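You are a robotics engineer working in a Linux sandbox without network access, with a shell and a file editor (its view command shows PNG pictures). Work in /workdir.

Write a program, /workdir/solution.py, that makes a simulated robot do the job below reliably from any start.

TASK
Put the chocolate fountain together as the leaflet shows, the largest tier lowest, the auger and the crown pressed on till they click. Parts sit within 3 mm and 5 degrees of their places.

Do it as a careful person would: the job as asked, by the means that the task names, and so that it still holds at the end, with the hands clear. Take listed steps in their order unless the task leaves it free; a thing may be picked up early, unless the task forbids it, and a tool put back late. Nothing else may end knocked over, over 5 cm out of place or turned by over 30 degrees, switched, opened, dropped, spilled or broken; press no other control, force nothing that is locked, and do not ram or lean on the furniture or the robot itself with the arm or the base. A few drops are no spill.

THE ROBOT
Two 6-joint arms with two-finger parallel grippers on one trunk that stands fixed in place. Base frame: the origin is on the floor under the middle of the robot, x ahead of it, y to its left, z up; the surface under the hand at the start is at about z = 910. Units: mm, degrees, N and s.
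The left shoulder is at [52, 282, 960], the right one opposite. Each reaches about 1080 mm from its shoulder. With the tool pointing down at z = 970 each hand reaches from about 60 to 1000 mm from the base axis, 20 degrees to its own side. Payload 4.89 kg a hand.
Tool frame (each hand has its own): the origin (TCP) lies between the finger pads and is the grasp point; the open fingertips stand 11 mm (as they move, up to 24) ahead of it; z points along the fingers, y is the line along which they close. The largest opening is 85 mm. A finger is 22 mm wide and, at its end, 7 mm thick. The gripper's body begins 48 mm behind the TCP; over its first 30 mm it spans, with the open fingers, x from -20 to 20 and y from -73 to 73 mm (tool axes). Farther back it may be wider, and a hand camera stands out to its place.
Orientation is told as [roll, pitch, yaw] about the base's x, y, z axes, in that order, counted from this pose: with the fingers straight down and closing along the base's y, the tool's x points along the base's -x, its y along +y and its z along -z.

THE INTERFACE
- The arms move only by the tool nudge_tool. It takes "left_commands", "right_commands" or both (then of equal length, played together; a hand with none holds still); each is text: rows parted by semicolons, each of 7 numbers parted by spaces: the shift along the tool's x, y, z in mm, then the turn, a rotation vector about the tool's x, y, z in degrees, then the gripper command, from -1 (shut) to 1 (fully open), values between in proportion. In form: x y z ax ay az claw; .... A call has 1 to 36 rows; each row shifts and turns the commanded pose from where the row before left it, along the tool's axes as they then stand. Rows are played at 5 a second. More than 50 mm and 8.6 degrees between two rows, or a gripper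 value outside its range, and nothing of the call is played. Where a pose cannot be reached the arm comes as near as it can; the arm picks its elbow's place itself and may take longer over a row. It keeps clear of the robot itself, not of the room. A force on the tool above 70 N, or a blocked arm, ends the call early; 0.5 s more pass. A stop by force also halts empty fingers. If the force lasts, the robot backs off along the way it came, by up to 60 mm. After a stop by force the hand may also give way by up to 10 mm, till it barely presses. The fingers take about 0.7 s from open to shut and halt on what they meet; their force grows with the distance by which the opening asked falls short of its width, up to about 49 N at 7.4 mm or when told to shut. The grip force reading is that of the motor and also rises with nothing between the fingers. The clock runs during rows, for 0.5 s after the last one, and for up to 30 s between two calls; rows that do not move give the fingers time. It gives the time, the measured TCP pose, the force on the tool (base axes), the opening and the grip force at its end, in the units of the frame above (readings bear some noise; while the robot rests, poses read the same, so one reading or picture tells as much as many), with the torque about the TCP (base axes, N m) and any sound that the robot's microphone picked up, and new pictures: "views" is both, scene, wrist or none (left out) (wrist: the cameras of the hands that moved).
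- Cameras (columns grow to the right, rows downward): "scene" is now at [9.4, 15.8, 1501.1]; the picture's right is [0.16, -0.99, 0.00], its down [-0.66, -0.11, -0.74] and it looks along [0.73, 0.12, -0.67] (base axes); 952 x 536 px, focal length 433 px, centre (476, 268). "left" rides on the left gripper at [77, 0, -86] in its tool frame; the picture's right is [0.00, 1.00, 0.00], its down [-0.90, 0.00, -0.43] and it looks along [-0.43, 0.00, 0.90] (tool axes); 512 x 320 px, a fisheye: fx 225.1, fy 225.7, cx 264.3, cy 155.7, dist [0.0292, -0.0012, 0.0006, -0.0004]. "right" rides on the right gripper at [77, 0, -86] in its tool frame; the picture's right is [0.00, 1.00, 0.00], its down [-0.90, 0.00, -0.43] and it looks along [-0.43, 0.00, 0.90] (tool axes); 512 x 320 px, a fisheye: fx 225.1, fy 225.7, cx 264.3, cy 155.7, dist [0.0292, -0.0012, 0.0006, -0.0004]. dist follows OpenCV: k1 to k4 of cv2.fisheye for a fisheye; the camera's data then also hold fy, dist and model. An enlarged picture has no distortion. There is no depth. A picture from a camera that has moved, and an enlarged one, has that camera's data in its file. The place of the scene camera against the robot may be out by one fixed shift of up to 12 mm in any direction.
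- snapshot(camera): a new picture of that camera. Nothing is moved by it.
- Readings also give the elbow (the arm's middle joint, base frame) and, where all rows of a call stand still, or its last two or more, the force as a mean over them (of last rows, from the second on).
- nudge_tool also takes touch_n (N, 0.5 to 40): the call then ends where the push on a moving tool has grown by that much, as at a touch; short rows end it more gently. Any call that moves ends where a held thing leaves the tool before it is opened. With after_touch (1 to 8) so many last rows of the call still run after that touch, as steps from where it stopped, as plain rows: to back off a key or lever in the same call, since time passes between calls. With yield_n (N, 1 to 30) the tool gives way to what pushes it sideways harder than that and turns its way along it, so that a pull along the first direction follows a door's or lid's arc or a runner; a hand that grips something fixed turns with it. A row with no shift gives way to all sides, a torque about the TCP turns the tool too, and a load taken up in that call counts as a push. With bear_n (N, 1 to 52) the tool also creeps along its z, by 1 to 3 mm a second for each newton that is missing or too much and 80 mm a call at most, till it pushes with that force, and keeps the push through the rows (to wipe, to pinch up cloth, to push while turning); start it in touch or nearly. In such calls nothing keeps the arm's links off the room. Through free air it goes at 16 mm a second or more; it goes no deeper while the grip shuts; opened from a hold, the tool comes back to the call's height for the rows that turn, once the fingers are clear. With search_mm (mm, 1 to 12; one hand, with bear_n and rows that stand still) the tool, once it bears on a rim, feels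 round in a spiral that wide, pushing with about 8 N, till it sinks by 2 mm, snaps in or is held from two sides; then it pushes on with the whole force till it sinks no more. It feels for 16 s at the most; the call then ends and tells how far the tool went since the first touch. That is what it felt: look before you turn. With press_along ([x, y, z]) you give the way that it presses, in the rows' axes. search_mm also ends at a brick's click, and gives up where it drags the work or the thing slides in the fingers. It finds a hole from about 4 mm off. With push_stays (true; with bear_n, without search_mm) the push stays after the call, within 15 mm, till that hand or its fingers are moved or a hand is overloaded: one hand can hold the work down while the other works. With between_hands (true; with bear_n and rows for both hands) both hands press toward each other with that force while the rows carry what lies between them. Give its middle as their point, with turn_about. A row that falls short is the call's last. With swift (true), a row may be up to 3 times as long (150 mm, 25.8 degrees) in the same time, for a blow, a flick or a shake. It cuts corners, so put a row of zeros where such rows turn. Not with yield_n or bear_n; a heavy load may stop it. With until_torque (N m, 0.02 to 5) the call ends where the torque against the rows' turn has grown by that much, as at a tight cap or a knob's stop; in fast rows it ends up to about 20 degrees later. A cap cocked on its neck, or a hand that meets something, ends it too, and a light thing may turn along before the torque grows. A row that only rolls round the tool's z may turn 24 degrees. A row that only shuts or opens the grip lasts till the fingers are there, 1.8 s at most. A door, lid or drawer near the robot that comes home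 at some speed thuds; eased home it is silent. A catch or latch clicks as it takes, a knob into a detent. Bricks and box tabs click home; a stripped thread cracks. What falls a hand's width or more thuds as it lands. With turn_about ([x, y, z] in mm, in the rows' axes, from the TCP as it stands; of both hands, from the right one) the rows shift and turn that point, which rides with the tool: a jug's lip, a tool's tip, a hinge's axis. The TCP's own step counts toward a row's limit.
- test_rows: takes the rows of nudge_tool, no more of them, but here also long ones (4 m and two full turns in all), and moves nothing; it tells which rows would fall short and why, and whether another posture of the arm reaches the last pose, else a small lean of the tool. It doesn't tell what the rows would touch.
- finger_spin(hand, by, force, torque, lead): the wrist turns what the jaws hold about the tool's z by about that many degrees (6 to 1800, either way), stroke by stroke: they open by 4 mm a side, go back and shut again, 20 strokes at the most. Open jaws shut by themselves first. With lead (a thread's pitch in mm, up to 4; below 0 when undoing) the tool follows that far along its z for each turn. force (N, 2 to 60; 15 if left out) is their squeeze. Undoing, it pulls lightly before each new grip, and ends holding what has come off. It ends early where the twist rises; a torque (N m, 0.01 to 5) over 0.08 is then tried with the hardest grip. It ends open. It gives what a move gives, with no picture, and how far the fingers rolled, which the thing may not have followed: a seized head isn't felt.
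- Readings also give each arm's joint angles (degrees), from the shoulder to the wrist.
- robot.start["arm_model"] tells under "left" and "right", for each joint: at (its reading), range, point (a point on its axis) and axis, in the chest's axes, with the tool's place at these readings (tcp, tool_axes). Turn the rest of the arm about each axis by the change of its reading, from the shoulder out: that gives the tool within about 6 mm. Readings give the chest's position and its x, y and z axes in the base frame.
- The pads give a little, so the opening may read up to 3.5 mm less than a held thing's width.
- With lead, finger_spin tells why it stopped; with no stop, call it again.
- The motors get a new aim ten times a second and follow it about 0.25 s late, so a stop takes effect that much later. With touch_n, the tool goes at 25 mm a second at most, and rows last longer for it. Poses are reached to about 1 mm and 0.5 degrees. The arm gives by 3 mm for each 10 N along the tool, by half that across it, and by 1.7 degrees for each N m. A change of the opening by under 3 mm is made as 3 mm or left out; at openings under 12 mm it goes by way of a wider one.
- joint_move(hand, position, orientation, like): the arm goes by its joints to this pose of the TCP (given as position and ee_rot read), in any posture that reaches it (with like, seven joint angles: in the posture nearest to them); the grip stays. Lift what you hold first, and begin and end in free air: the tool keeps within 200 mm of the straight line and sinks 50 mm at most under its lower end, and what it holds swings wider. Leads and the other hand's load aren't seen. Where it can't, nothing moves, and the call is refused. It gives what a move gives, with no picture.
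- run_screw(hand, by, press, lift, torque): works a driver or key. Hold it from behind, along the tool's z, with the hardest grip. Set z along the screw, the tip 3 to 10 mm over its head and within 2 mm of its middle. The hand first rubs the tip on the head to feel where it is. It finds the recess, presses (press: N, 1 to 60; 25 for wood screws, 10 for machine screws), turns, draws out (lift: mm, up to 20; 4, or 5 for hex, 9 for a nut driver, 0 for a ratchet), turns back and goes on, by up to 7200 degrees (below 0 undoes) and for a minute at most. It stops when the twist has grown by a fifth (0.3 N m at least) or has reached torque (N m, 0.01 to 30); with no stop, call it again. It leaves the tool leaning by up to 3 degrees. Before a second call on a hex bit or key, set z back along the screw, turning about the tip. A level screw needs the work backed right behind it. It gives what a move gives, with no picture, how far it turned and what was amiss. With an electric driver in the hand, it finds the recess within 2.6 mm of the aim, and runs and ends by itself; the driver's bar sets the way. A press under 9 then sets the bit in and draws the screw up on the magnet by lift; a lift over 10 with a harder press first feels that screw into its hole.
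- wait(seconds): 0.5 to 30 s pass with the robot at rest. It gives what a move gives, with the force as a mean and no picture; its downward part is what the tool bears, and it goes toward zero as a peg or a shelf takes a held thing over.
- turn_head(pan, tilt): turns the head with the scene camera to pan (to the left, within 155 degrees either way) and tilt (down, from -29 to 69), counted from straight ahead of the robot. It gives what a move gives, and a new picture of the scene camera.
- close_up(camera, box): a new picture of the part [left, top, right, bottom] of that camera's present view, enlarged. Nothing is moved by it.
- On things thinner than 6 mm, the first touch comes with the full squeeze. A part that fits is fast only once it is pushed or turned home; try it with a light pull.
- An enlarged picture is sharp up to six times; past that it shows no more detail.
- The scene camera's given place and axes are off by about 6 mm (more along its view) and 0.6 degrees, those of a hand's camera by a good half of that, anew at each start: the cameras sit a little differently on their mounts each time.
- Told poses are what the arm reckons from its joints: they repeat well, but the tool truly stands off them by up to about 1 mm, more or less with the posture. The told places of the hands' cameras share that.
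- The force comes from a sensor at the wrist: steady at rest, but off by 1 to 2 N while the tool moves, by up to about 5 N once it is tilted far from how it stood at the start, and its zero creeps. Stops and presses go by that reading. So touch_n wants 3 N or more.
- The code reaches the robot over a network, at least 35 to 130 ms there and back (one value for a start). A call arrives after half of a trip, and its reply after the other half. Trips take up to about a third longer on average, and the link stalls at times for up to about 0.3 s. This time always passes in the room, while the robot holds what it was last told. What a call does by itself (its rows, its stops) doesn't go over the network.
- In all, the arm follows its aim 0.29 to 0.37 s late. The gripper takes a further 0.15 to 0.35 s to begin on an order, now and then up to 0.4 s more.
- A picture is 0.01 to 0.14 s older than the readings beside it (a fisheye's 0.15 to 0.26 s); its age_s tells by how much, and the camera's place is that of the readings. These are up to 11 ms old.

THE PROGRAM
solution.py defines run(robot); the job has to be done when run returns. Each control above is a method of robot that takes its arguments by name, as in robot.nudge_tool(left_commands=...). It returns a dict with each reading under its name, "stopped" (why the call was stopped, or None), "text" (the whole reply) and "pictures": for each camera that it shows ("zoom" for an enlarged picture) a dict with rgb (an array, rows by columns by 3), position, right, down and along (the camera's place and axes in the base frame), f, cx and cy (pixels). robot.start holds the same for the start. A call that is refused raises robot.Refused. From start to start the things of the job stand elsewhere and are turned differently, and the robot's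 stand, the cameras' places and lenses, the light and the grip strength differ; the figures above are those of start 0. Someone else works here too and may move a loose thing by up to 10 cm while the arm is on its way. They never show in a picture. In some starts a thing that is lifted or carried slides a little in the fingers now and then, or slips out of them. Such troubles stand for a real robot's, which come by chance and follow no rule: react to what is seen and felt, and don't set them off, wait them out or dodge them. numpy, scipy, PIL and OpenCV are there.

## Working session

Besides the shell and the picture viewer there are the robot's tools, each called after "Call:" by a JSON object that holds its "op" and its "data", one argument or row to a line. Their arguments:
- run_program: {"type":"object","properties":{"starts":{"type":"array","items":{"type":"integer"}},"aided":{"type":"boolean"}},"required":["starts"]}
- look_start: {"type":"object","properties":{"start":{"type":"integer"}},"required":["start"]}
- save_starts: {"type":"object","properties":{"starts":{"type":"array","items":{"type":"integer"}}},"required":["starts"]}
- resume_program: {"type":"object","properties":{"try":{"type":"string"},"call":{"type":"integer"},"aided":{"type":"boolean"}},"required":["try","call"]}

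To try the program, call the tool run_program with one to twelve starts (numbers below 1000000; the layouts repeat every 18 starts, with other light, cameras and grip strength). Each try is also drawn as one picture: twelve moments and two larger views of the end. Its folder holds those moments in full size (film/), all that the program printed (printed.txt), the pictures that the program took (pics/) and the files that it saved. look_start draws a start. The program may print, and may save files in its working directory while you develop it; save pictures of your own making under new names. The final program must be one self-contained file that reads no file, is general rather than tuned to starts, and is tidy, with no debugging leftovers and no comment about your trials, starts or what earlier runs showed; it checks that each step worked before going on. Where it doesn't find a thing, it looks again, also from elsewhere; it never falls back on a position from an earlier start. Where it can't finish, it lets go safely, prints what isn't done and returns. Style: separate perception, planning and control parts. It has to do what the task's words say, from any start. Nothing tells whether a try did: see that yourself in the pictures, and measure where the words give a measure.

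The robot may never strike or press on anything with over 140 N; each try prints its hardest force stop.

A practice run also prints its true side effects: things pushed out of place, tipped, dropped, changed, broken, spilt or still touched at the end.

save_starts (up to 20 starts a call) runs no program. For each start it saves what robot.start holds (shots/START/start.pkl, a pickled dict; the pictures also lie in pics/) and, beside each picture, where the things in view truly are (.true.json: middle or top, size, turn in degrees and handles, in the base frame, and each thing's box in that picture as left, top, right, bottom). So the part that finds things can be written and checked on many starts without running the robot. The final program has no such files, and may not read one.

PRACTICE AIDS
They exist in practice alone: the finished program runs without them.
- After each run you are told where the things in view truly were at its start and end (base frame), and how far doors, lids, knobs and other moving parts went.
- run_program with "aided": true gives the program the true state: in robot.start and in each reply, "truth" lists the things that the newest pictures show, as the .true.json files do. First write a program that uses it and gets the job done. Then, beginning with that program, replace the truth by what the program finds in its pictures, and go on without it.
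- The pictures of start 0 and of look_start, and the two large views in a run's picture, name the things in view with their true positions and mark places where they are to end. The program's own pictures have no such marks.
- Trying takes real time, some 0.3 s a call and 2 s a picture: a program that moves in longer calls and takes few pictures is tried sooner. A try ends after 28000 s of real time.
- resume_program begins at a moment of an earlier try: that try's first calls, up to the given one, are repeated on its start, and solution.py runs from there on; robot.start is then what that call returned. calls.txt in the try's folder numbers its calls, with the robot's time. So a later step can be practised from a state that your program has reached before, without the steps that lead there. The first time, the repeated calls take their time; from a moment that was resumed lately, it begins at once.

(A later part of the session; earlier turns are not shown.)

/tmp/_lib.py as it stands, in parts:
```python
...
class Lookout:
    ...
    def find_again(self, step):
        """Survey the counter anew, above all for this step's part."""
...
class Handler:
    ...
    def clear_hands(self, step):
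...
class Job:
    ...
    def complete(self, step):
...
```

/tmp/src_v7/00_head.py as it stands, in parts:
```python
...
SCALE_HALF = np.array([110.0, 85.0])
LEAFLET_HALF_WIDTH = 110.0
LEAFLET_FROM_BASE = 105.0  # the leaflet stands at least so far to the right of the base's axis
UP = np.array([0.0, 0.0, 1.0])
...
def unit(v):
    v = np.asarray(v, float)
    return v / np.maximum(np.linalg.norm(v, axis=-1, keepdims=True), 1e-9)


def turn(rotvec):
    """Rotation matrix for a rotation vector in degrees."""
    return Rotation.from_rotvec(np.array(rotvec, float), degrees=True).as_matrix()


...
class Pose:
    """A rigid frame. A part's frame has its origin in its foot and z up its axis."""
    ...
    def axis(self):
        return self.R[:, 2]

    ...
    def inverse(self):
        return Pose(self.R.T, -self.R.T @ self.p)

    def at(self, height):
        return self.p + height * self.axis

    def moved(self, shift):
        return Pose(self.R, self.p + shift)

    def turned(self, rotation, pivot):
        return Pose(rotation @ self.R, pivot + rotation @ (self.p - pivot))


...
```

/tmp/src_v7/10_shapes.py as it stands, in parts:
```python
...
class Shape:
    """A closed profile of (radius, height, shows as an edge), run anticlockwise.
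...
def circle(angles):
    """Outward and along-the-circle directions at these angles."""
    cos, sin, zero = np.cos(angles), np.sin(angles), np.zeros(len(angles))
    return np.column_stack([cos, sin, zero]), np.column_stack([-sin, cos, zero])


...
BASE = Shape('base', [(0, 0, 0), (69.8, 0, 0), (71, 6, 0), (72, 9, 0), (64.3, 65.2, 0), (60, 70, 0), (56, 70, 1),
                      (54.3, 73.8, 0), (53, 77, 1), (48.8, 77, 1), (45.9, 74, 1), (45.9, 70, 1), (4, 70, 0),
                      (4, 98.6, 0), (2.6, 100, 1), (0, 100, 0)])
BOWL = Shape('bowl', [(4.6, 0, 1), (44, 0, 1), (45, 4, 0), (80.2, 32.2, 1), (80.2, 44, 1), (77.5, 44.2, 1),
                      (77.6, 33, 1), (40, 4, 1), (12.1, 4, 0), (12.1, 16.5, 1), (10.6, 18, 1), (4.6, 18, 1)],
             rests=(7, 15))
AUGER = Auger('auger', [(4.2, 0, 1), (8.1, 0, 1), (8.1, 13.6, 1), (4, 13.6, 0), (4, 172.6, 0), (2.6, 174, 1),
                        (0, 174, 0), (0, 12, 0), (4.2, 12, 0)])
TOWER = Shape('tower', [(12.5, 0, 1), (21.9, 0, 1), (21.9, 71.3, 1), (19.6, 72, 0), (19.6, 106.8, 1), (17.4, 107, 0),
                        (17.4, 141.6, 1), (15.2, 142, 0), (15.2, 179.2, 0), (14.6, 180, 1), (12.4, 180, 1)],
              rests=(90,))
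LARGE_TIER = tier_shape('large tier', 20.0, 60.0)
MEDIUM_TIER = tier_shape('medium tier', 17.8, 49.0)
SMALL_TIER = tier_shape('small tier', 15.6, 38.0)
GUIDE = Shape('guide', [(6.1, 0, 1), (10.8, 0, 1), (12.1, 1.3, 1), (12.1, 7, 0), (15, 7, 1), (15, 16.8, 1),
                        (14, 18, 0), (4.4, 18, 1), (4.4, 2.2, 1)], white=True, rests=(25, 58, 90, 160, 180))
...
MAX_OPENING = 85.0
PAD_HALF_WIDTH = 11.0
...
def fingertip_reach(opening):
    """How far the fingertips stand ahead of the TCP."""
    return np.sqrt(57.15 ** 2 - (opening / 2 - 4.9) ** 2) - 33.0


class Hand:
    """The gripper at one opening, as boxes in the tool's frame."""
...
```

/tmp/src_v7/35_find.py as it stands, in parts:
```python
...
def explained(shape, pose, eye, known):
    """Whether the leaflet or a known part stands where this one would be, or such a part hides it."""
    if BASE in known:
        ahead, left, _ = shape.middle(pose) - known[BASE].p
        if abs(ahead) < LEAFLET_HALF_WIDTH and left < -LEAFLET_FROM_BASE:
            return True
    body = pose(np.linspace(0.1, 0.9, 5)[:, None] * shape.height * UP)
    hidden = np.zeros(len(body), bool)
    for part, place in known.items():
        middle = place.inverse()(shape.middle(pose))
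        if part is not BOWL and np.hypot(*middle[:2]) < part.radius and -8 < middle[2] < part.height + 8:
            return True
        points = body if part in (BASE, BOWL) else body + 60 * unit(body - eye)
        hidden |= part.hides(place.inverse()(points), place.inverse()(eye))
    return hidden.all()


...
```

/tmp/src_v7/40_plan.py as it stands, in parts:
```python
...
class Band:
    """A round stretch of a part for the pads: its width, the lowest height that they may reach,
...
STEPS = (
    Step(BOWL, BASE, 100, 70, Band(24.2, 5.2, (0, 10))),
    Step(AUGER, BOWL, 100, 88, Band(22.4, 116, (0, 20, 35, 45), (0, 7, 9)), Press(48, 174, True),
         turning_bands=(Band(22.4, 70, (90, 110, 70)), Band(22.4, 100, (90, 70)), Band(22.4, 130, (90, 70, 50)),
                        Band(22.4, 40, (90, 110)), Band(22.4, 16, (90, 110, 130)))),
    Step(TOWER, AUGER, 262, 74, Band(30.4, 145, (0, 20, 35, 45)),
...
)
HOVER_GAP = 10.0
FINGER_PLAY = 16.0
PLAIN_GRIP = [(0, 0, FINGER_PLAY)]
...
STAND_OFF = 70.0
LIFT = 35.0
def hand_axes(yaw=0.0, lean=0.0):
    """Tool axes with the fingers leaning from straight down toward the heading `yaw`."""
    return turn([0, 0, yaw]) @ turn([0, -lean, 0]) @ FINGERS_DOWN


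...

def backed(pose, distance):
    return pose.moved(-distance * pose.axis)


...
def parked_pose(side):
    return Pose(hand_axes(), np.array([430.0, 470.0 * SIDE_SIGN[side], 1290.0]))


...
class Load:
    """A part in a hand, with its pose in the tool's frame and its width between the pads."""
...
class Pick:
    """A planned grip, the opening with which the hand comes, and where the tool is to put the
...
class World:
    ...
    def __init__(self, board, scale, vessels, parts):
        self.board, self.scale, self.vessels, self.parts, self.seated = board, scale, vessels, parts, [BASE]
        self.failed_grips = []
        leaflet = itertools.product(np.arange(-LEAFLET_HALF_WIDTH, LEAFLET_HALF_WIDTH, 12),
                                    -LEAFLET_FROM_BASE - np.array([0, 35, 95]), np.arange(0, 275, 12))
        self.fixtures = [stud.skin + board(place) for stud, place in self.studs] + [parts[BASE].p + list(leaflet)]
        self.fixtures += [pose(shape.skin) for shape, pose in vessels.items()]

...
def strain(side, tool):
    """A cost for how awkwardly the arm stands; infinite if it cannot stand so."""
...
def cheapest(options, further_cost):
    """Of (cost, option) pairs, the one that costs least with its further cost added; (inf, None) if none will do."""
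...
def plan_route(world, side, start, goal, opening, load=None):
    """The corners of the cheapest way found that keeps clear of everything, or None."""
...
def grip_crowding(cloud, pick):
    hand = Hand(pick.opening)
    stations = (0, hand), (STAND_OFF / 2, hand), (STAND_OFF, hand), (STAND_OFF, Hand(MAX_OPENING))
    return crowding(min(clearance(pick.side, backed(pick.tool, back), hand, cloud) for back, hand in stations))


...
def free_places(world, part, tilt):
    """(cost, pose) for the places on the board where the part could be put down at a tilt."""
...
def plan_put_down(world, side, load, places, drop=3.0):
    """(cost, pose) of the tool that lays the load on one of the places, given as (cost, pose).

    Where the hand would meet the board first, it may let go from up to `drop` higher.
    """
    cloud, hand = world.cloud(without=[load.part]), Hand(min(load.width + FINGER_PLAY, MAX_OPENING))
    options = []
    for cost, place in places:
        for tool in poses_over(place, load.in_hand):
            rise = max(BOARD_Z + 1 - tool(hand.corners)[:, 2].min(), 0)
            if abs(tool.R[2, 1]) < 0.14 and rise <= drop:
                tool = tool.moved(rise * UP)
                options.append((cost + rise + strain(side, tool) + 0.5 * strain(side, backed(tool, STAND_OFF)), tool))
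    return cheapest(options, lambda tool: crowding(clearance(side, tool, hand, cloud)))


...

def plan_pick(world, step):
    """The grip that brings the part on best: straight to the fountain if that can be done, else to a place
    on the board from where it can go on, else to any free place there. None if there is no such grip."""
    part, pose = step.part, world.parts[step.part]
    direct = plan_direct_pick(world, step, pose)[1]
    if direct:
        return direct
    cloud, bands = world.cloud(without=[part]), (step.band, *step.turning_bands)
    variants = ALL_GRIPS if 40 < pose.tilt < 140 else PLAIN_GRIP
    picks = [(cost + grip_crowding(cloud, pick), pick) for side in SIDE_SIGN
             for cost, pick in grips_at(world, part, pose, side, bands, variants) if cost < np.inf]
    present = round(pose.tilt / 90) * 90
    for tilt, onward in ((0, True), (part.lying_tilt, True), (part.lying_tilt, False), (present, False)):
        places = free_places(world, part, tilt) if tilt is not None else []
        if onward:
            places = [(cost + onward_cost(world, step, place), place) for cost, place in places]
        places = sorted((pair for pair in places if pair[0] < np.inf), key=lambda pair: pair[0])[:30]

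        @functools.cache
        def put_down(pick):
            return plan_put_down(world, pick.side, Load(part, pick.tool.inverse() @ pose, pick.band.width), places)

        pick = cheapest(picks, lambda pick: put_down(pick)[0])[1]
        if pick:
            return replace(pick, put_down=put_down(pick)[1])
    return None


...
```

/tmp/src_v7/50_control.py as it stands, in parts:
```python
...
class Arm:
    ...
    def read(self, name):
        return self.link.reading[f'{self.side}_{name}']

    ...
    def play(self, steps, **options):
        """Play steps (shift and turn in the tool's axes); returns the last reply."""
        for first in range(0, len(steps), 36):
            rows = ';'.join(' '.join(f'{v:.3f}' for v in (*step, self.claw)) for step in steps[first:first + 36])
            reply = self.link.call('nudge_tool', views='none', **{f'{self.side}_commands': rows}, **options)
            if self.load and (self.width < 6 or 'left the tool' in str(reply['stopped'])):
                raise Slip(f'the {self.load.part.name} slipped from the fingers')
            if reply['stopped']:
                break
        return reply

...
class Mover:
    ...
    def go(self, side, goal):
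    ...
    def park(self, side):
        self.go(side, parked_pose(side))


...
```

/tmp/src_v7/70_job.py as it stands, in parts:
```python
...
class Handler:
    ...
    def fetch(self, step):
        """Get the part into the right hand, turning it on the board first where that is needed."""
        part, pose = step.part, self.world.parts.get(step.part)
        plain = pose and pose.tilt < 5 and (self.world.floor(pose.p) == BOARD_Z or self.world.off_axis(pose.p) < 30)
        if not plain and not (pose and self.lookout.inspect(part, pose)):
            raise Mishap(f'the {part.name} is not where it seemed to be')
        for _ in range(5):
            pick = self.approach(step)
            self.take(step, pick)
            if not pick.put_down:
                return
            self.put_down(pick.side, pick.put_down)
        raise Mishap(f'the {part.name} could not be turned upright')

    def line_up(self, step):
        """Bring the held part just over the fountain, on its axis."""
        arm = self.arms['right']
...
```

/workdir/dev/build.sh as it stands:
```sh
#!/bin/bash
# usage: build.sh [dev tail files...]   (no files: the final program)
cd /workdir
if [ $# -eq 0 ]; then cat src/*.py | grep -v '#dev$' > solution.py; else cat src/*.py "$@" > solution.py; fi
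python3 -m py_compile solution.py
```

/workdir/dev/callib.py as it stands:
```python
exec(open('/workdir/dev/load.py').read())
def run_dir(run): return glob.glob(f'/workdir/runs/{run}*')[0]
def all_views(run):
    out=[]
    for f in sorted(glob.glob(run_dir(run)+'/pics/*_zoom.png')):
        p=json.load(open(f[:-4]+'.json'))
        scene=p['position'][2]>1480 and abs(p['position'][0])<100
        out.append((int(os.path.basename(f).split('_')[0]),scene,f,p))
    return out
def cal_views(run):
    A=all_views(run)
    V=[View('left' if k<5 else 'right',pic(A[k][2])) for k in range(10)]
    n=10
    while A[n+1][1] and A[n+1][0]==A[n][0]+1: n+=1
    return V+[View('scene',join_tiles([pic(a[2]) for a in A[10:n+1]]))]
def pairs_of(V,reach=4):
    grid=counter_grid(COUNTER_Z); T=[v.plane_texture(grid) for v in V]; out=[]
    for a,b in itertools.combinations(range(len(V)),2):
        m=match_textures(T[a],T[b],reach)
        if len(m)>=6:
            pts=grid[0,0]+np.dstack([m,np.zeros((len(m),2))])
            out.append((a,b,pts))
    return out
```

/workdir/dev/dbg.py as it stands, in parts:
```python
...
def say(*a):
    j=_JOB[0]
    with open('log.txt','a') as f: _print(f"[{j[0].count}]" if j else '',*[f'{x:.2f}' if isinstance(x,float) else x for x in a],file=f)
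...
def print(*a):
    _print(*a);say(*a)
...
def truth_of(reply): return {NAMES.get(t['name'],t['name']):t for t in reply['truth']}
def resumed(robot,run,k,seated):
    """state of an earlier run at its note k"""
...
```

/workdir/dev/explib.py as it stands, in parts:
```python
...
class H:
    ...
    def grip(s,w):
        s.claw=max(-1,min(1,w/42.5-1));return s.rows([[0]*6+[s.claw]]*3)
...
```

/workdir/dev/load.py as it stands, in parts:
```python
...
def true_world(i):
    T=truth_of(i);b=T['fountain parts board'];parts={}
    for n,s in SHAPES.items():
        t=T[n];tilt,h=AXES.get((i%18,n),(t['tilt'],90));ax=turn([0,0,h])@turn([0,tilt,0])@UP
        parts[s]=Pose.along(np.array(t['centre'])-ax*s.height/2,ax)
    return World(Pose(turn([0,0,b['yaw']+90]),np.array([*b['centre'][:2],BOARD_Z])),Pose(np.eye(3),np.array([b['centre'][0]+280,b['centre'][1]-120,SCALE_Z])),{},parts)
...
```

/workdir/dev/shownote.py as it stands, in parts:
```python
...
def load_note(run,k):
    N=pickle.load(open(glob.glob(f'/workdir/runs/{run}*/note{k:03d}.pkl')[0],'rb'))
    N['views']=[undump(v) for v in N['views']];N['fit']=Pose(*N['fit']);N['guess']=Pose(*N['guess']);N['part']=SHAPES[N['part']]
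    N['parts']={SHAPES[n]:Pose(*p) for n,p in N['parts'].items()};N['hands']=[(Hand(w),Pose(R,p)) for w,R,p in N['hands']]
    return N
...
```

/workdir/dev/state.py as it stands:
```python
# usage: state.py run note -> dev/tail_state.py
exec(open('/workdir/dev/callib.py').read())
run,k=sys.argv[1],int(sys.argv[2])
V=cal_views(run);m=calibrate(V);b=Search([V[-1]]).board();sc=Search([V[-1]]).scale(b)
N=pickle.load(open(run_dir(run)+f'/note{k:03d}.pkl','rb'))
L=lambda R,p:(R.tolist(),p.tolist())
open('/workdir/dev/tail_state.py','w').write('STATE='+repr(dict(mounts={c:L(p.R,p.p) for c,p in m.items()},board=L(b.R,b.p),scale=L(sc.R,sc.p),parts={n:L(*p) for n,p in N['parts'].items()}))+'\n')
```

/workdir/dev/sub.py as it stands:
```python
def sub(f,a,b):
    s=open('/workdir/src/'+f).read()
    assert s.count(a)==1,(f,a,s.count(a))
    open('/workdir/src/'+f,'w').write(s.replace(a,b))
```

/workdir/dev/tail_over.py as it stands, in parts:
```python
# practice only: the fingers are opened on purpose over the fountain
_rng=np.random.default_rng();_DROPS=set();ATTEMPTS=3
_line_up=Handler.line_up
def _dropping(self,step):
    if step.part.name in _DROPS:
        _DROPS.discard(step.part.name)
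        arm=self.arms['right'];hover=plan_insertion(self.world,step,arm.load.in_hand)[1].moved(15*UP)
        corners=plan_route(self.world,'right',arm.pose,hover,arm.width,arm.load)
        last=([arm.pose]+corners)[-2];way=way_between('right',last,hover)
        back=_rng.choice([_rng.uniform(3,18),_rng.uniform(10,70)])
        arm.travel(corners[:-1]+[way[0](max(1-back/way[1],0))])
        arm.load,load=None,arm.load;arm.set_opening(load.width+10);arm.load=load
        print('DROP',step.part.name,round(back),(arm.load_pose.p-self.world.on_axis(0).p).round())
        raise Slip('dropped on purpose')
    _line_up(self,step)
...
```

```bash
cd /workdir && python3 - <<'E'
exec(open('/workdir/dev/sub.py').read())
sub('35_find.py','''        if abs(ahead) < LEAFLET_HALF_WIDTH and left < -LEAFLET_FROM_BASE:''','''        if abs(ahead) < LEAFLET_HALF_DEPTH + 60 and left < -LEAFLET_FROM_BASE:''')
sub('00_head.py','LEAFLET_HALF_WIDTH = ','LEAFLET_HALF_DEPTH = ')
sub('40_plan.py','np.arange(-LEAFLET_HALF_WIDTH, LEAFLET_HALF_WIDTH, 12)','np.arange(-LEAFLET_HALF_DEPTH, LEAFLET_HALF_DEPTH, 12)')
sub('10_shapes.py','''GUIDE = Shape(''','''TIERS = (LARGE_TIER, MEDIUM_TIER, SMALL_TIER)
GUIDE = Shape(''')
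sub('40_plan.py','''HOVER_GAP = 10.0
''','''TIER_RIM = Band(8.0, 0, (74,))  # pinched across its thickness, where a tier's collar is out of reach
HOVER_GAP = 10.0
''')
sub('40_plan.py','''def backed(pose, distance):''','''def pinch_on(tier, yaw, roll):
    """The tool's pose in a tier's frame, with the rim between the pads and the fingers along the skirt."""
    axes = hand_axes(yaw, 180 - TIER_RIM.leans[0]) @ turn([0, 0, roll])
    pads = turn([0, 0, yaw]) @ [2.0 - tier.radius, 0.0, TIER_RIM.width / 2]
    return backed(Pose(axes, pads), fingertip_reach(TIER_RIM.width) - PAD_HALF_WIDTH)


def backed(pose, distance):''')
sub('40_plan.py','''    Where the hand would meet the board first, it may let go from up to `drop` higher.
    """
    cloud, hand = world.cloud(without=[load.part]), Hand(min(load.width + FINGER_PLAY, MAX_OPENING))
    options = []
''','''    Where the hand would meet the board first, it may let go from up to `drop` higher.
    """
    cloud, hand = world.cloud(without=[load.part]), Hand(min(load.width + FINGER_PLAY, MAX_OPENING))
    level_axis = np.abs(load.in_hand.axis[:2]).argmin() if load.width == TIER_RIM.width else 1
    options = []
''')
sub('40_plan.py','''            if abs(tool.R[2, 1]) < 0.14 and rise <= drop:''','''            if abs(tool.R[2, level_axis]) < 0.14 and rise <= drop:''')
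sub('40_plan.py','''    level_axis = np.abs(load.in_hand.axis[:2]).argmin() if load.width == TIER_RIM.width else 1
''','''    level_axis = 0 if load.width == TIER_RIM.width else 1
''')
sub('40_plan.py','''def plan_pick(world, step):''','''def plan_rim_pinch(world, tier, pose):
    """The grip that takes a tier that stands on edge by its rim, and leans it on the board so that it
    drops flat when it is let go. None if there is no such grip."""
    cloud, frame = world.cloud(without=[tier]), Pose.along(pose.p, pose.axis)
    tools = [frame @ pinch_on(tier, yaw, roll) for yaw in range(0, 360, 10) for roll in (90, -90)]
    picks = [(strain(side, tool) + 5 * abs(tool.R[2, 0]), Pick(side, TIER_RIM, tool, TIER_RIM.width + FINGER_PLAY))
             for side in SIDE_SIGN for tool in tools]
    leaning = [(cost, flat.turned(turn(50 * along), flat.p + tier.radius * out))
               for cost, flat in free_places(world, tier, 0)
               for out, along in zip(*circle(np.radians(np.arange(0, 360, 30))))]
    return with_put_down(world, tier, pose, [(cost + grip_crowding(cloud, pick), pick) for cost, pick in picks], leaning)


def plan_pick(world, step):''')
sub('40_plan.py','''        places = sorted((pair for pair in places if pair[0] < np.inf), key=lambda pair: pair[0])[:30]

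        @functools.cache
        def put_down(pick):
            return plan_put_down(world, pick.side, Load(part, pick.tool.inverse() @ pose, pick.band.width), places)

        pick = cheapest(picks, lambda pick: put_down(pick)[0])[1]
        if pick:
            return replace(pick, put_down=put_down(pick)[1])
    return None
''','''        places = sorted((pair for pair in places if pair[0] < np.inf), key=lambda pair: pair[0])[:30]
        pick = with_put_down(world, part, pose, picks, places)
        if pick:
            return pick
    return None
''')
sub('40_plan.py','''def plan_rim_pinch(world, tier, pose):''','''def with_put_down(world, part, pose, picks, places):
    """Of (cost, Pick) and (cost, place), the best Pick with its put-down at such a place, or None."""

    @functools.cache
    def put_down(pick):
        return plan_put_down(world, pick.side, Load(part, pick.tool.inverse() @ pose, pick.band.width), places)

    pick = cheapest(picks, lambda pick: put_down(pick)[0])[1]
    return pick and replace(pick, put_down=put_down(pick)[1])


def plan_rim_pinch(world, tier, pose):''')
sub('40_plan.py','''        if pick:
            return pick
    return None
''','''        if pick:
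            return pick
    return plan_rim_pinch(world, part, pose) if part in TIERS else None
''')
sub('50_control.py','''(self.width < 6 or''','''(self.width < min(6, self.load.width / 3) or''')
sub('70_job.py','''            self.put_down(pick.side, pick.put_down)
        raise''','''            self.put_down(pick.side, pick.put_down)
            if pick.band is TIER_RIM:
                self.mover.park(pick.side)
                self.lookout.find_again(step)
        raise''')
E
cat > dev/k8.py <<'E'
import sys;__name__='x'
exec(open('/workdir/dev/shownote.py').read())
N=load_note('043_start9',43);w=true_world(9);w.parts=N['parts'];w.parts[LARGE_TIER]=N['fit'];w.seated=[BASE,BOWL,AUGER,TOWER]
t0=pinch_on(LARGE_TIER,0,90);print(t0.p,t0.R,t0.at(fingertip_reach(8)))
base=w.parts[BASE].p
for a in range(0,360,45):
    pose=N['fit'].turned(turn([0,0,a]),base);w.parts[LARGE_TIER]=pose
    t=time.time();pk=plan_pick(w,STEPS[3])
    print(a,round(time.time()-t,1),pk and (pk.side,pk.band.width,pk.tool.p,pk.tool.axis,'put',pk.put_down.p,pk.put_down.axis,round((pk.put_down@pk.tool.inverse()@pose).tilt)))
    if pk:
        load=Load(LARGE_TIER,pk.tool.inverse()@pose,8.);cl=pk.tool.R[:,1];up=pk.tool.moved(LIFT*unit(UP-cl[2]*cl))
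        r0=plan_route(w,pk.side,parked_pose(pk.side),backed(pk.tool,STAND_OFF),85)
        r=plan_route(w,pk.side,up,pk.put_down.moved(30*UP),8,load);print('   routes',r0 and len(r0),r and [x.p.round() for x in r])
E
OMP_NUM_THREADS=1 python3 dev/k8.py
```

```text
[-70.63   0.     0.38] [[ 0.   -0.28  0.96]
 [ 1.    0.    0.  ]
 [-0.    0.96  0.28]] [-47.43   0.     7.03]
0 3.4 ('left', 8.0, array([ 482.15, -281.12, 1087.88]), array([ 0.05, -0.55, -0.83]), 'put', array([ 494.97,   45.28, 1019.18]), array([ 0.07, -0.83, -0.56]), 50)
   routes 1 [array([ 450., -224., 1192.]), array([ 495.,   45., 1086.]), array([ 495.,   45., 1049.])]
45 3.2 ('left', 8.0, array([ 468.99, -332.51, 1084.51]), array([ 0.45, -0.42, -0.79]), 'put', array([ 507.28,   45.14, 1019.02]), array([-0.1 , -0.83, -0.56]), 50)
   routes 1 [array([ 358., -241., 1189.]), array([ 492.,  -88., 1084.]), array([ 507.,   45., 1049.])]
90 2.6 ('left', 8.0, array([ 480.19, -370.99, 1062.69]), array([ 0.86, -0.14, -0.49]), 'put', array([ 494.97,   45.28, 1019.18]), array([ 0.07, -0.83, -0.56]), 50)
   routes 1 [array([ 361., -381., 1216.]), array([ 495.,   45., 1049.]), array([ 495.,   45., 1049.])]
135 2.9 ('right', 8.0, array([ 617.65, -348.21, 1090.61]), array([-0.44, -0.23, -0.87]), 'put', array([ 480.  ,   34.63, 1019.31]), array([ 0.71, -0.43, -0.56]), 50)
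   routes 2 [array([ 598., -298., 1245.]), array([ 480.,   35., 1049.])]
180 3.7 ('right', 8.0, array([ 613.18, -283.64, 1087.61]), array([-0.14, -0.54, -0.83]), 'put', array([ 483.28,   39.84, 1019.02]), array([ 0.66, -0.5 , -0.56]), 50)
   routes 2 [array([ 641., -202., 1192.]), array([ 527.,  -67., 1085.]), array([ 483.,   40., 1049.])]
225 3.2 ('left', 8.0, array([ 569.8 , -249.46, 1090.61]), array([ 0.23, -0.44, -0.87]), 'put', array([ 476.12, -139.02, 1019.31]), array([ 0.73,  0.4 , -0.56]), 50)
   routes 1 [array([ 531., -139., 1195.]), array([ 500., -137., 1087.]), array([ 476., -139., 1049.])]
270 3.4 ('right', 8.0, array([ 505.23, -253.92, 1087.61]), array([ 0.54, -0.14, -0.83]), 'put', array([ 492.46,   -1.72, 1019.02]), array([ 0.1 ,  0.83, -0.56]), 50)
   routes 1 [array([ 477., -130., 1192.]), array([ 477., -130., 1085.]), array([ 492.,   -2., 1049.])]
315 3.2 ('right', 8.0, array([ 471.05, -297.3 , 1090.61]), array([ 0.44,  0.23, -0.87]), 'put', array([ 498.61,   -1.97, 1019.31]), array([ 0.02,  0.83, -0.56]), 50)
   routes 2 [array([ 449., -165., 1195.]), array([ 482., -147., 1087.]), array([ 457.,  -92., 1087.]), array([ 499.,   -2., 1049.])]
```

```bash
cd /workdir && OMP_NUM_THREADS=1 python3 dev/state.py 043_start9 35 && cat > dev/tail_x.py <<'E'
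ATTEMPTS=4
def run(robot):
    job=resumed(robot,None,None,3)
    say('TRUE',truth_of(robot.snapshot(camera='scene')).get('large tier'))
    try:
        job.lookout.find_again(STEPS[3])
        job.complete(STEPS[3]);print('done')
    except Mishap as m: print(m)
    job.handler.clear_hands(STEPS[3])
E
dev/build.sh dev/dbg.py dev/tail_state.py dev/tail_x.py && echo built
```

```text
built
```

Call:
{"op": "resume_program", "data": {
  "try": "043_start9",
  "call": 171,
  "aided": true
}}

```text
start 9: the program ran to its end; ended at 611 s after 102 calls; force stops 0; side effects: none; picture: runs/044_start9/film.png
truly, at the start (base frame, mm): fountain motor base middle [543.0, -327.0, 960.0], turned -90.0 degrees; fountain bowl middle [524.0, -115.0, 941.0], turned -174.0 degrees; fountain tower middle [593.0, 223.0, 1009.0], turned 134.0 degrees; large tier middle [500.0, 65.0, 934.0], turned -91.0 degrees; medium tier middle [495.0, 205.0, 934.0], turned -91.0 degrees; small tier middle [512.0, 339.0, 934.0], turned -37.0 degrees; auger guide middle [605.0, 373.0, 928.0], turned -93.0 degrees; auger middle [612.0, 145.0, 1006.0], turned -91.0 degrees; fountain crown middle [605.0, 315.0, 938.0], turned -91.0 degrees; fountain parts board middle [541.0, 86.0, 922.0], turned -91.0 degrees
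truly, at the end (base frame, mm): fountain motor base middle [543.0, -327.0, 960.0], turned -90.0 degrees; fountain bowl middle [547.0, -326.0, 1002.0], turned 174.0 degrees; fountain tower middle [548.0, -326.0, 1074.0], turned 84.0 degrees; large tier middle [548.0, -326.0, 1055.0], turned 100.0 degrees; medium tier middle [495.0, 205.0, 934.0], turned -91.0 degrees; small tier middle [512.0, 339.0, 934.0], turned -37.0 degrees; auger guide middle [605.0, 373.0, 928.0], turned -93.0 degrees; auger middle [547.0, -327.0, 1085.0], turned -136.0 degrees; fountain crown middle [605.0, 315.0, 938.0], turned -91.0 degrees; leaflet middle [529.0, -655.0, 1043.0], turned -94.0 degrees
truly, parts that move: baking top drawer slides from 0 (shut) to 355 (open) mm: 0 at the start, 0 to 0 on the way, 0 at the end; mill crank turns from 0 (shut) to 360 (open) degrees: 0 at the start, 0 to 0 on the way, 0 at the end; kitchen scale tare button slides from 0 (shut) to 2 (open) mm: -0 at the start, -0 to -0 on the way, -0 at the end; press arm turns from -62 (shut) to 0 (open) degrees: -61.8 at the start, -61.8 to -61.8 on the way, -61.8 at the end; mixing left drawer slides from 0 (shut) to 355 (open) mm: 0 at the start, 0 to 0 on the way, 0 at the end
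done
```

```bash
cd /workdir && dev/build.sh && rm -rf /tmp/src_v8 && cp -r src /tmp/src_v8 && grep -v "own\|shifts\|->" runs/044_start9/log.txt | cut -c1-135 | sed -n '2,40p'; python3 - <<'E'
from PIL import Image
im=Image.open('/workdir/runs/044_start9/film.png');im.crop((0,0,1280,600)).save('/workdir/pics/a.png')
E
```

```text
[8] fountain [ 2.9  -1.71 -1.16] 0.30
[12] #1 see large tier [ 541.98 -323.17 1040.18] d [-2.37 -0.42 -0.12] tilt 3.98 m 0.13 []
[12] place [ 649. -146.  964.] 22.31
[16] #2 confirm large tier [ 644.71 -149.22  949.79] d [ 0.39 -0.58 -0.44] tilt 22.29 m 0.10 [0.07 0.15]
[16] place [650. -63. 962.] 19.53
[20] #3 confirm large tier [644.9  -62.62 949.64] d [0.33 0.62 2.18] tilt 17.33 m 0.09 [0.08 0.1 ]
[20] place [ 670. -151.  946.] 20.84
[23] #4 confirm large tier [ 660.94 -155.75  931.38] d [-5.06 -1.66 -0.42] tilt 24.01 m 0.10 [0.1  0.11]
[32] #5 lodged large tier [ 501.53 -321.28 1037.73] d [0. 0. 0.] tilt 115.09 m 0.51 [0.41 0.54 0.49]
[32] place [ 488. -320. 1031.] 115.09
[35] #6 confirm large tier [ 503.97 -323.31 1035.82] d [ 2.45 -2.02 -1.91] tilt 115.59 m 0.69 [0.35 0.64]
[38] #7 confirm large tier [ 504.1  -323.41 1035.7 ] d [ 0.12 -0.1  -0.12] tilt 115.60 m 0.69 [0.36 0.66]
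[42] #8 confirm large tier [ 500.38 -320.73 1039.21] d [-3.72  2.68  3.52] tilt 115.93 m 0.55 [0.35 0.57]
[46] #9 confirm large tier [ 500.32 -321.46 1039.11] d [-0.06 -0.73 -0.1 ] tilt 115.82 m 0.56 [0.42 0.49]
[51] gripped right 8.40 51.00 [-1.6  0.7  0.2] [-0.43  0.22 -0.06]
[66] fountain [ 5.13 -1.89 -2.15] 0.39
[66] place [489. -39. 930.] 0.39
[70] #10 confirm large tier [485.63 -38.69 918.5 ] d [-3.42  0.16  3.88] tilt 0.26 m 0.57 [0.31 0.6 ]
[73] #11 confirm large tier [482.63 -37.93 916.48] d [-2.63  0.43 -2.52] tilt 0.13 m 0.69 [0.66 0.06]
[78] gripped right 46.80 50.00 [2.8 0.1 3. ] [ 0.13  0.23 -0.57]
[84] #12 mate tower [ 547.7  -324.02  984.  ] d [-1.78  0.63  0.  ] tilt 0.00 m 0.36 []
[84] #13 held large tier [ 547.59 -323.79 1192.6 ] d [-0.94  1.65 -3.9 ] tilt 0.93 m 0.66 []
[85] corrected [  0.11  -0.23 -10.6 ] 0.93 left [ 0.35 -0.23 -0.44] 0.26
[88] lowered [ -0.13   0.23 129.45] [1.9 0.2 2.4]
[94] #14 see large tier [ 547.83 -323.96 1039.6 ] d [0.14 0.06 0.6 ] tilt 0.17 m 0.73 []
[94] on fountain [ 0.14  0.06 -0.7 ]
[94] done
```

View /workdir/pics/a.png

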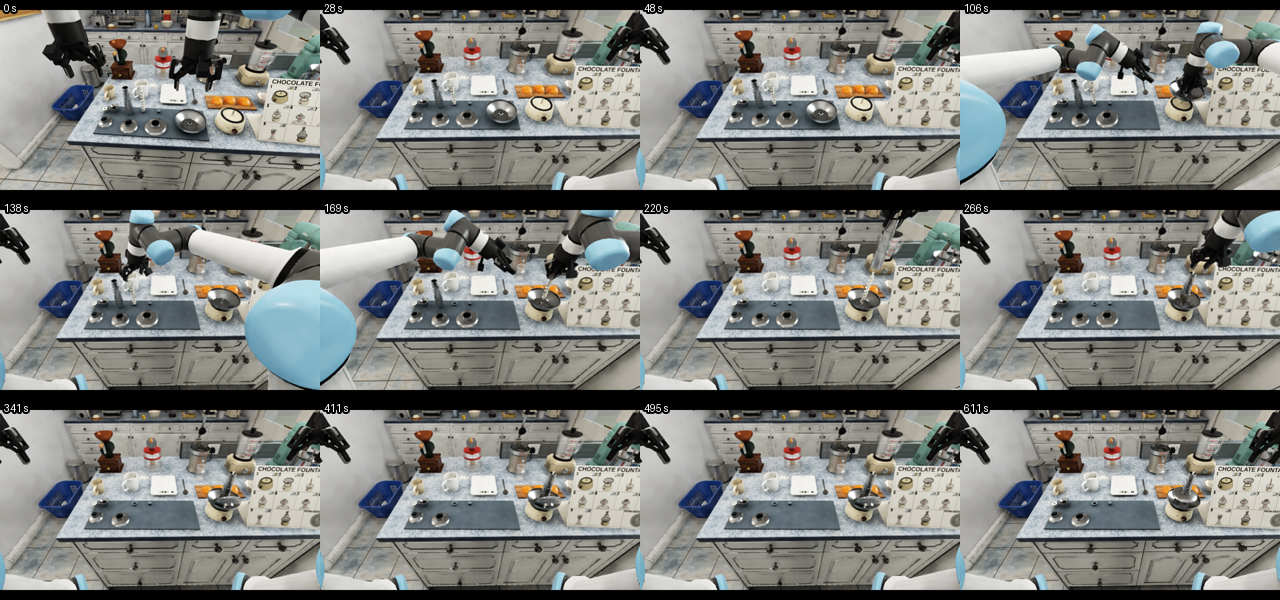

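```bash
cd /workdir && python3 - <<'E'
exec(open('/workdir/dev/sub.py').read())
sub('40_plan.py','''    Where the hand would meet the board first, it may let go from up to `drop` higher.
''','''    The fingers lie side by side for that, or one over the other if they pinch a rim. Where the hand
    would meet the board first, it may let go from up to `drop` higher.
''')
sub('40_plan.py','''    return with_put_down(world, tier, pose, [(cost + grip_crowding(cloud, pick), pick) for cost, pick in picks], leaning)
''','''    return with_put_down(world, tier, pose, picks, leaning)
''')
sub('40_plan.py','''    picks = [(strain(side, tool) + 5 * abs(tool.R[2, 0]), Pick(side, TIER_RIM, tool, TIER_RIM.width + FINGER_PLAY))
             for side in SIDE_SIGN for tool in tools]
''','''    picks = [Pick(side, TIER_RIM, tool, TIER_RIM.width + FINGER_PLAY) for side in SIDE_SIGN for tool in tools]
    picks = [(strain(pick.side, pick.tool) + 5 * abs(pick.tool.R[2, 0]) + grip_crowding(cloud, pick), pick)
             for pick in picks]
''')
sub('40_plan.py','''    from where it can go on, else to any free place there. None if there is no such grip."""''','''    from where it can go on, else to any free place there. None if there is no such grip."""''') if False else None
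E
sed -e 's/_rng.choice(\[_rng.uniform(3,18),_rng.uniform(10,70)\])/_rng.uniform(35,65)/; s/ATTEMPTS=3/ATTEMPTS=4/' dev/tail_over.py > dev/tail_over2.py
printf 'STEPS=STEPS[:5];FIRST=[3]\n' > dev/tail_x.py
dev/build.sh dev/dbg.py dev/tail_over2.py dev/tail_x.py && echo built
```

```text
built
```

Call:
{"op": "run_program", "data": {
  "starts": [2,4,10,14,16],
  "aided": true
}}

```text
start 2: the program ran to its end; ended at 668 s after 286 calls; force stops 0; side effects: none; picture: runs/045_start2/film.png
truly, at the start (base frame, mm): fountain motor base middle [644.0, -227.0, 960.0], turned -93.0 degrees; fountain bowl middle [688.0, -36.0, 941.0], turned -90.0 degrees; fountain tower middle [757.0, 130.0, 1009.0], turned -90.0 degrees; large tier middle [647.0, 137.0, 934.0], turned -90.0 degrees; medium tier middle [638.0, 277.0, 934.0], turned -90.0 degrees; small tier middle [585.0, 440.0, 931.0], turned 145.0 degrees; auger guide middle [759.0, 270.0, 928.0], turned -169.0 degrees; auger middle [757.0, 220.0, 1006.0], turned -90.0 degrees; fountain crown middle [719.0, 413.0, 938.0], turned 61.0 degrees; fountain parts board middle [687.0, 159.0, 922.0], turned -90.0 degrees
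truly, at the end (base frame, mm): fountain motor base middle [644.0, -227.0, 960.0], turned -93.0 degrees; fountain bowl middle [648.0, -228.0, 1002.0], turned -111.0 degrees; fountain tower middle [648.0, -228.0, 1074.0], turned -119.0 degrees; large tier middle [648.0, -229.0, 1055.0], turned -165.0 degrees; medium tier middle [648.0, -228.0, 1091.0], turned -32.0 degrees; small tier middle [585.0, 440.0, 931.0], turned 145.0 degrees; auger guide middle [759.0, 270.0, 928.0], turned -169.0 degrees; auger middle [648.0, -227.0, 1085.0], turned -96.0 degrees; fountain crown middle [719.0, 413.0, 938.0], turned 61.0 degrees; leaflet middle [684.0, -554.0, 1043.0], turned -92.0 degrees
truly, parts that move: kitchen scale tare button slides from 0 (shut) to 2 (open) mm: -0 at the start, -0 to -0 on the way, -0 at the end; mixing left drawer slides from 0 (shut) to 355 (open) mm: 0 at the start, 0 to 0 on the way, 0 at the end; baking top drawer slides from 0 (shut) to 355 (open) mm: 0 at the start, 0 to 0 on the way, 0 at the end; mill crank turns from 0 (shut) to 360 (open) degrees: 0 at the start, 0 to 0 on the way, 0 at the end; baking second drawer slides from 0 (shut) to 355 (open) mm: 0 at the start, 0 to 0 on the way, 0 at the end
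DROP large tier 58 [  1.  58. 286.]
large tier, attempt 1: dropped on purpose
DROP medium tier 46 [ -1.  46. 287.]
medium tier, attempt 1: dropped on purpose
The fountain is put together.

start 4: the program ran to its end; ended at 671 s after 280 calls; force stops 0; side effects: none; picture: runs/045_start4/film.png
truly, at the start (base frame, mm): fountain motor base middle [587.0, -269.0, 960.0], turned -90.0 degrees; fountain bowl middle [577.0, -54.0, 941.0], turned -91.0 degrees; fountain tower middle [651.0, 110.0, 1009.0], turned -91.0 degrees; large tier middle [503.0, 115.0, 934.0], turned -78.0 degrees; medium tier middle [537.0, 261.0, 934.0], turned -91.0 degrees; small tier middle [537.0, 430.0, 934.0], turned -42.0 degrees; auger guide middle [664.0, 263.0, 928.0], turned 94.0 degrees; auger middle [653.0, 200.0, 1006.0], turned -91.0 degrees; fountain crown middle [666.0, 380.0, 938.0], turned -72.0 degrees; fountain parts board middle [582.0, 141.0, 922.0], turned -91.0 degrees; cream jug middle [810.0, 242.0, 960.0], turned 150.0 degrees
truly, at the end (base frame, mm): fountain motor base middle [587.0, -269.0, 960.0], turned -90.0 degrees; fountain bowl middle [592.0, -269.0, 1002.0], turned -121.0 degrees; fountain tower middle [592.0, -269.0, 1074.0], turned -121.0 degrees; large tier middle [564.0, -141.0, 934.0], turned 152.0 degrees; medium tier middle [537.0, 261.0, 934.0], turned -91.0 degrees; small tier middle [537.0, 430.0, 934.0], turned -42.0 degrees; auger guide middle [664.0, 263.0, 928.0], turned 94.0 degrees; auger middle [591.0, -269.0, 1085.0], turned -150.0 degrees; fountain crown middle [666.0, 380.0, 938.0], turned -72.0 degrees; leaflet middle [564.0, -603.0, 1043.0], turned -90.0 degrees
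truly, parts that move: baking top drawer slides from 0 (shut) to 355 (open) mm: 0 at the start, 0 to 0 on the way, 0 at the end; mill crank turns from 0 (shut) to 360 (open) degrees: 0 at the start, 0 to 0 on the way, 0 at the end; kitchen scale tare button slides from 0 (shut) to 2 (open) mm: -0 at the start, -0 to -0 on the way, -0 at the end; mixing left drawer slides from 0 (shut) to 355 (open) mm: 0 at the start, 0 to 0 on the way, 0 at the end
DROP large tier 64 [-16.  62. 287.]
large tier, attempt 1: dropped on purpose
large tier, attempt 2: the grip on the large tier is not as planned
large tier, attempt 3: the grip on the large tier is not as planned
large tier, attempt 4: the large tier is not found
Not done: the large tier could not be put on. Not in place: large tier, medium tier.

start 10: the program ran to its end; ended at 779 s after 325 calls; force stops 0; side effects: none; picture: runs/045_start10/film.png
truly, at the start (base frame, mm): fountain motor base middle [581.0, -367.0, 960.0], turned 170.0 degrees; fountain bowl middle [547.0, -152.0, 941.0], turned -180.0 degrees; fountain tower middle [626.0, 57.0, 1009.0], turned -158.0 degrees; large tier middle [510.0, 32.0, 934.0], turned -98.0 degrees; medium tier middle [556.0, 186.0, 934.0], turned -72.0 degrees; small tier middle [530.0, 328.0, 934.0], turned -10.0 degrees; auger guide middle [669.0, 162.0, 928.0], turned 89.0 degrees; auger middle [652.0, 109.0, 1006.0], turned -89.0 degrees; fountain crown middle [631.0, 313.0, 938.0], turned -66.0 degrees; fountain parts board middle [582.0, 49.0, 922.0], turned -89.0 degrees
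truly, at the end (base frame, mm): fountain motor base middle [581.0, -367.0, 960.0], turned 170.0 degrees; fountain bowl middle [580.0, -372.0, 1002.0], turned 166.0 degrees; fountain tower middle [580.0, -373.0, 1074.0], turned 174.0 degrees; large tier middle [545.0, 77.0, 934.0], turned -178.0 degrees; medium tier middle [556.0, 188.0, 934.0], turned -72.0 degrees; small tier middle [530.0, 328.0, 934.0], turned -10.0 degrees; auger guide middle [669.0, 162.0, 928.0], turned 89.0 degrees; auger middle [580.0, -371.0, 1085.0], turned -132.0 degrees; fountain crown middle [631.0, 313.0, 938.0], turned -66.0 degrees; leaflet middle [560.0, -721.0, 1043.0], turned -89.0 degrees
truly, parts that move: kitchen scale tare button slides from 0 (shut) to 2 (open) mm: -0 at the start, -0 to -0 on the way, -0 at the end; mixing left drawer slides from 0 (shut) to 355 (open) mm: 0 at the start, 0 to 0 on the way, 0 at the end; baking top drawer slides from 0 (shut) to 355 (open) mm: 0 at the start, 0 to 0 on the way, 0 at the end; mill crank turns from 0 (shut) to 360 (open) degrees: 0 at the start, 0 to 0 on the way, 0 at the end
DROP large tier 53 [ -9.  54. 289.]
large tier, attempt 1: dropped on purpose
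large tier, attempt 2: the large tier is not found
large tier, attempt 3: the large tier is not found
large tier, attempt 4: the large tier is not found
Not done: the large tier could not be put on. Not in place: large tier, medium tier.

start 14: the program ran to its end; ended at 829 s after 330 calls; force stops 0; side effects: cf large on the floor; picture: runs/045_start14/film.png
truly, at the start (base frame, mm): fountain motor base middle [533.0, -282.0, 960.0], turned 88.0 degrees; fountain bowl middle [567.0, -68.0, 941.0], turned -100.0 degrees; fountain tower middle [593.0, 100.0, 1009.0], turned -90.0 degrees; large tier middle [483.0, 107.0, 934.0], turned -90.0 degrees; medium tier middle [448.0, 251.0, 934.0], turned 111.0 degrees; small tier middle [445.0, 389.0, 934.0], turned 148.0 degrees; auger guide middle [594.0, 244.0, 928.0], turned -108.0 degrees; auger middle [592.0, 190.0, 1006.0], turned -90.0 degrees; fountain crown middle [602.0, 333.0, 938.0], turned -132.0 degrees; kitchen scale tare button middle [714.0, -85.0, 929.0], slid to -0.0 (shut 0.0, open 2.0); fountain parts board middle [523.0, 129.0, 922.0], turned -90.0 degrees; orange half middle [720.0, -304.0, 940.0], turned 90.0 degrees; dessert spoon middle [789.0, -172.0, 914.0], turned 178.0 degrees
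truly, at the end (base frame, mm): fountain motor base middle [532.0, -282.0, 960.0], turned 88.0 degrees; fountain bowl middle [529.0, -283.0, 1002.0], turned -129.0 degrees; fountain tower middle [529.0, -283.0, 1074.0], turned -119.0 degrees; large tier middle [252.0, -86.0, 44.0], turned 162.0 degrees; medium tier middle [448.0, 251.0, 934.0], turned 111.0 degrees; small tier middle [445.0, 389.0, 934.0], turned 148.0 degrees; auger guide middle [594.0, 244.0, 928.0], turned -108.0 degrees; auger middle [528.0, -282.0, 1085.0], turned -149.0 degrees; fountain crown middle [602.0, 333.0, 938.0], turned -132.0 degrees; leaflet middle [539.0, -646.0, 1043.0], turned -89.0 degrees
truly, parts that move: kitchen scale tare button slides from 0 (shut) to 2 (open) mm: -0 at the start, -0 to -0 on the way, -0 at the end; baking top drawer slides from 0 (shut) to 355 (open) mm: 0 at the start, 0 to 0 on the way, 0 at the end; mill crank turns from 0 (shut) to 360 (open) degrees: 0 at the start, 0 to 0 on the way, 0 at the end; mixing left drawer slides from 0 (shut) to 355 (open) mm: 0 at the start, 0 to 0 on the way, 0 at the end; press arm turns from -62 (shut) to 0 (open) degrees: -61.8 at the start, -61.8 to -61.8 on the way, -61.8 at the end; grounds drawer slides from 0 (shut) to 80 (open) mm: 0 at the start, 0 to 0 on the way, 0 at the end
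bowl, attempt 1: the bowl is not where it was
DROP large tier 53 [-21.  44. 311.]
large tier, attempt 1: dropped on purpose
large tier, attempt 2: the large tier is not found
large tier, attempt 3: the large tier is not found
large tier, attempt 4: the large tier is not found
Not done: the large tier could not be put on. Not in place: large tier, medium tier.

start 16: the program ran to its end; ended at 767 s after 322 calls; force stops 0; side effects: none; picture: runs/045_start16/film.png
truly, at the start (base frame, mm): fountain motor base middle [536.0, -387.0, 960.0], turned 92.0 degrees; fountain bowl middle [540.0, -144.0, 941.0], turned -88.0 degrees; fountain tower middle [596.0, -26.0, 1009.0], turned 5.0 degrees; large tier middle [452.0, 29.0, 934.0], turned 177.0 degrees; medium tier middle [478.0, 167.0, 934.0], turned -88.0 degrees; small tier middle [465.0, 322.0, 934.0], turned 179.0 degrees; auger guide middle [601.0, 159.0, 928.0], turned 122.0 degrees; auger middle [599.0, 114.0, 1006.0], turned -88.0 degrees; fountain crown middle [608.0, 326.0, 938.0], turned -10.0 degrees; fountain parts board middle [531.0, 51.0, 922.0], turned -88.0 degrees
truly, at the end (base frame, mm): fountain motor base middle [536.0, -387.0, 960.0], turned 92.0 degrees; fountain bowl middle [532.0, -387.0, 1002.0], turned -103.0 degrees; fountain tower middle [532.0, -388.0, 1074.0], turned -23.0 degrees; large tier middle [486.0, 74.0, 934.0], turned 151.0 degrees; medium tier middle [478.0, 168.0, 934.0], turned -88.0 degrees; small tier middle [465.0, 322.0, 934.0], turned 179.0 degrees; auger guide middle [601.0, 159.0, 928.0], turned 122.0 degrees; auger middle [532.0, -387.0, 1085.0], turned -111.0 degrees; fountain crown middle [609.0, 326.0, 938.0],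 turned -10.0 degrees; leaflet middle [525.0, -726.0, 1043.0], turned -92.0 degrees
truly, parts that move: baking top drawer slides from 0 (shut) to 355 (open) mm: 0 at the start, 0 to 0 on the way, 0 at the end; kitchen scale tare button slides from 0 (shut) to 2 (open) mm: -0 at the start, -0 to -0 on the way, -0 at the end; press arm turns from -62 (shut) to 0 (open) degrees: -61.8 at the start, -61.8 to -61.8 on the way, -61.8 at the end; mixing left drawer slides from 0 (shut) to 355 (open) mm: 0 at the start, 0 to 0 on the way, 0 at the end; mill crank turns from 0 (shut) to 360 (open) degrees: 0 at the start, 0 to 0 on the way, 0 at the end; grounds drawer slides from 0 (shut) to 80 (open) mm: 0 at the start, 0 to 0 on the way, 0 at the end
DROP large tier 42 [ -9.  42. 288.]
large tier, attempt 1: dropped on purpose
large tier, attempt 2: the large tier is not found
large tier, attempt 3: the large tier is not found
large tier, attempt 4: the large tier is not found
Not done: the large tier could not be put on. Not in place: large tier, medium tier.
```

```bash
cd /workdir && dev/build.sh; for s in 2 4 10 16; do echo "## $s"; grep -E "TRUE|gripped.* [0-9]\.[0-9]+ [0-9]" runs/045_start$s/log.txt | head -3 | cut -c1-100; sed -n '/DROP large/,$p' runs/045_start$s/log.txt | grep -E "place|confirm large" | head -4 | cut -c1-130; done
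```

```text
## 2
[130] TRUE large tier [ -6.18  58.79 123.  ] 115
[176] gripped left 8.50 40.70 [0.2 2.3 0.4] [0.24 0.74 0.  ]
[183] TRUE large tier [-28.18 386.79  24.  ] 0
[140] place [803.  39. 952.] 17.95
[145] #19 confirm large tier [799.55  34.43 938.69] d [ 1.16 -3.85  0.48] tilt 18.31 m 0.12 [0.09 0.16]
[145] place [787.  74. 962.] 21.17
[149] #20 confirm large tier [778.96  74.98 949.78] d [-2.9  -0.79  1.58] tilt 21.59 m 0.13 [0.09 0.17]
## 4
[64] gripped right 22.40 44.50 [0.5 0.1 0.3] [ 0.66  0.09 -0.03]
[89] gripped right 30.40 44.80 [0.5 0.8 0.4] [ 0.64 -0.34  0.32]
[115] gripped right 46.40 44.20 [0.3 1.1 1. ] [-0.03 -0.07 -0.33]
[133] place [ 577. -145.  945.] 1.60
[138] #15 confirm large tier [ 575.99 -143.98  930.47] d [-1.29  1.21  0.55] tilt 0.20 m 0.10 [0.05 0.14]
[138] place [ 594. -150.  927.] 3.93
[141] #16 confirm large tier [ 593.45 -150.13  913.57] d [-1.72  0.56  1.78] tilt 3.71 m 0.14 [0.02 0.25]
## 10
[65] gripped right 21.60 41.60 [0.4 0.2 1.2] [ 0.33  0.38 -0.6 ]
[91] gripped right 29.90 41.50 [0.6 0.5 1.1] [-0.15 -0.04 -0.41]
[120] gripped right 46.80 41.50 [0.6 0.4 0.4] [ 0.32 -0.29  0.72]
[140] place [ 699. -194.  964.] 22.07
[145] #16 confirm large tier [ 692.7  -198.61  951.96] d [-1.69 -1.35  2.18] tilt 21.62 m 0.10 [0.06 0.15]
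[145] place [ 721. -201.  945.] 20.39
[148] #17 confirm large tier [ 716.01 -204.39  932.77] d [-0.8  -0.24  1.53] tilt 20.37 m 0.09 [0.06 0.13]
## 16
[92] gripped right 30.00 40.90 [ 0.3 -0.2  0.6] [0.01 0.36 0.09]
[128] TRUE large tier [-10.29  60.03 122.  ] 115
[170] gripped right 8.00 41.10 [-1.1  0.5  2.4] [ 0.16  0.51 -0.36]
[140] place [707. -18. 925.] 0.81
[145] #15 confirm large tier [705.51 -17.97 910.52] d [-1.59  0.16  0.1 ] tilt 1.89 m 0.10 [0.08 0.12]
[145] place [685. -18. 944.] 0.35
[148] #16 confirm large tier [683.22 -20.3  927.98] d [-1.92 -2.25 -0.63] tilt 6.84 m 0.08 [0.03 0.14]
```

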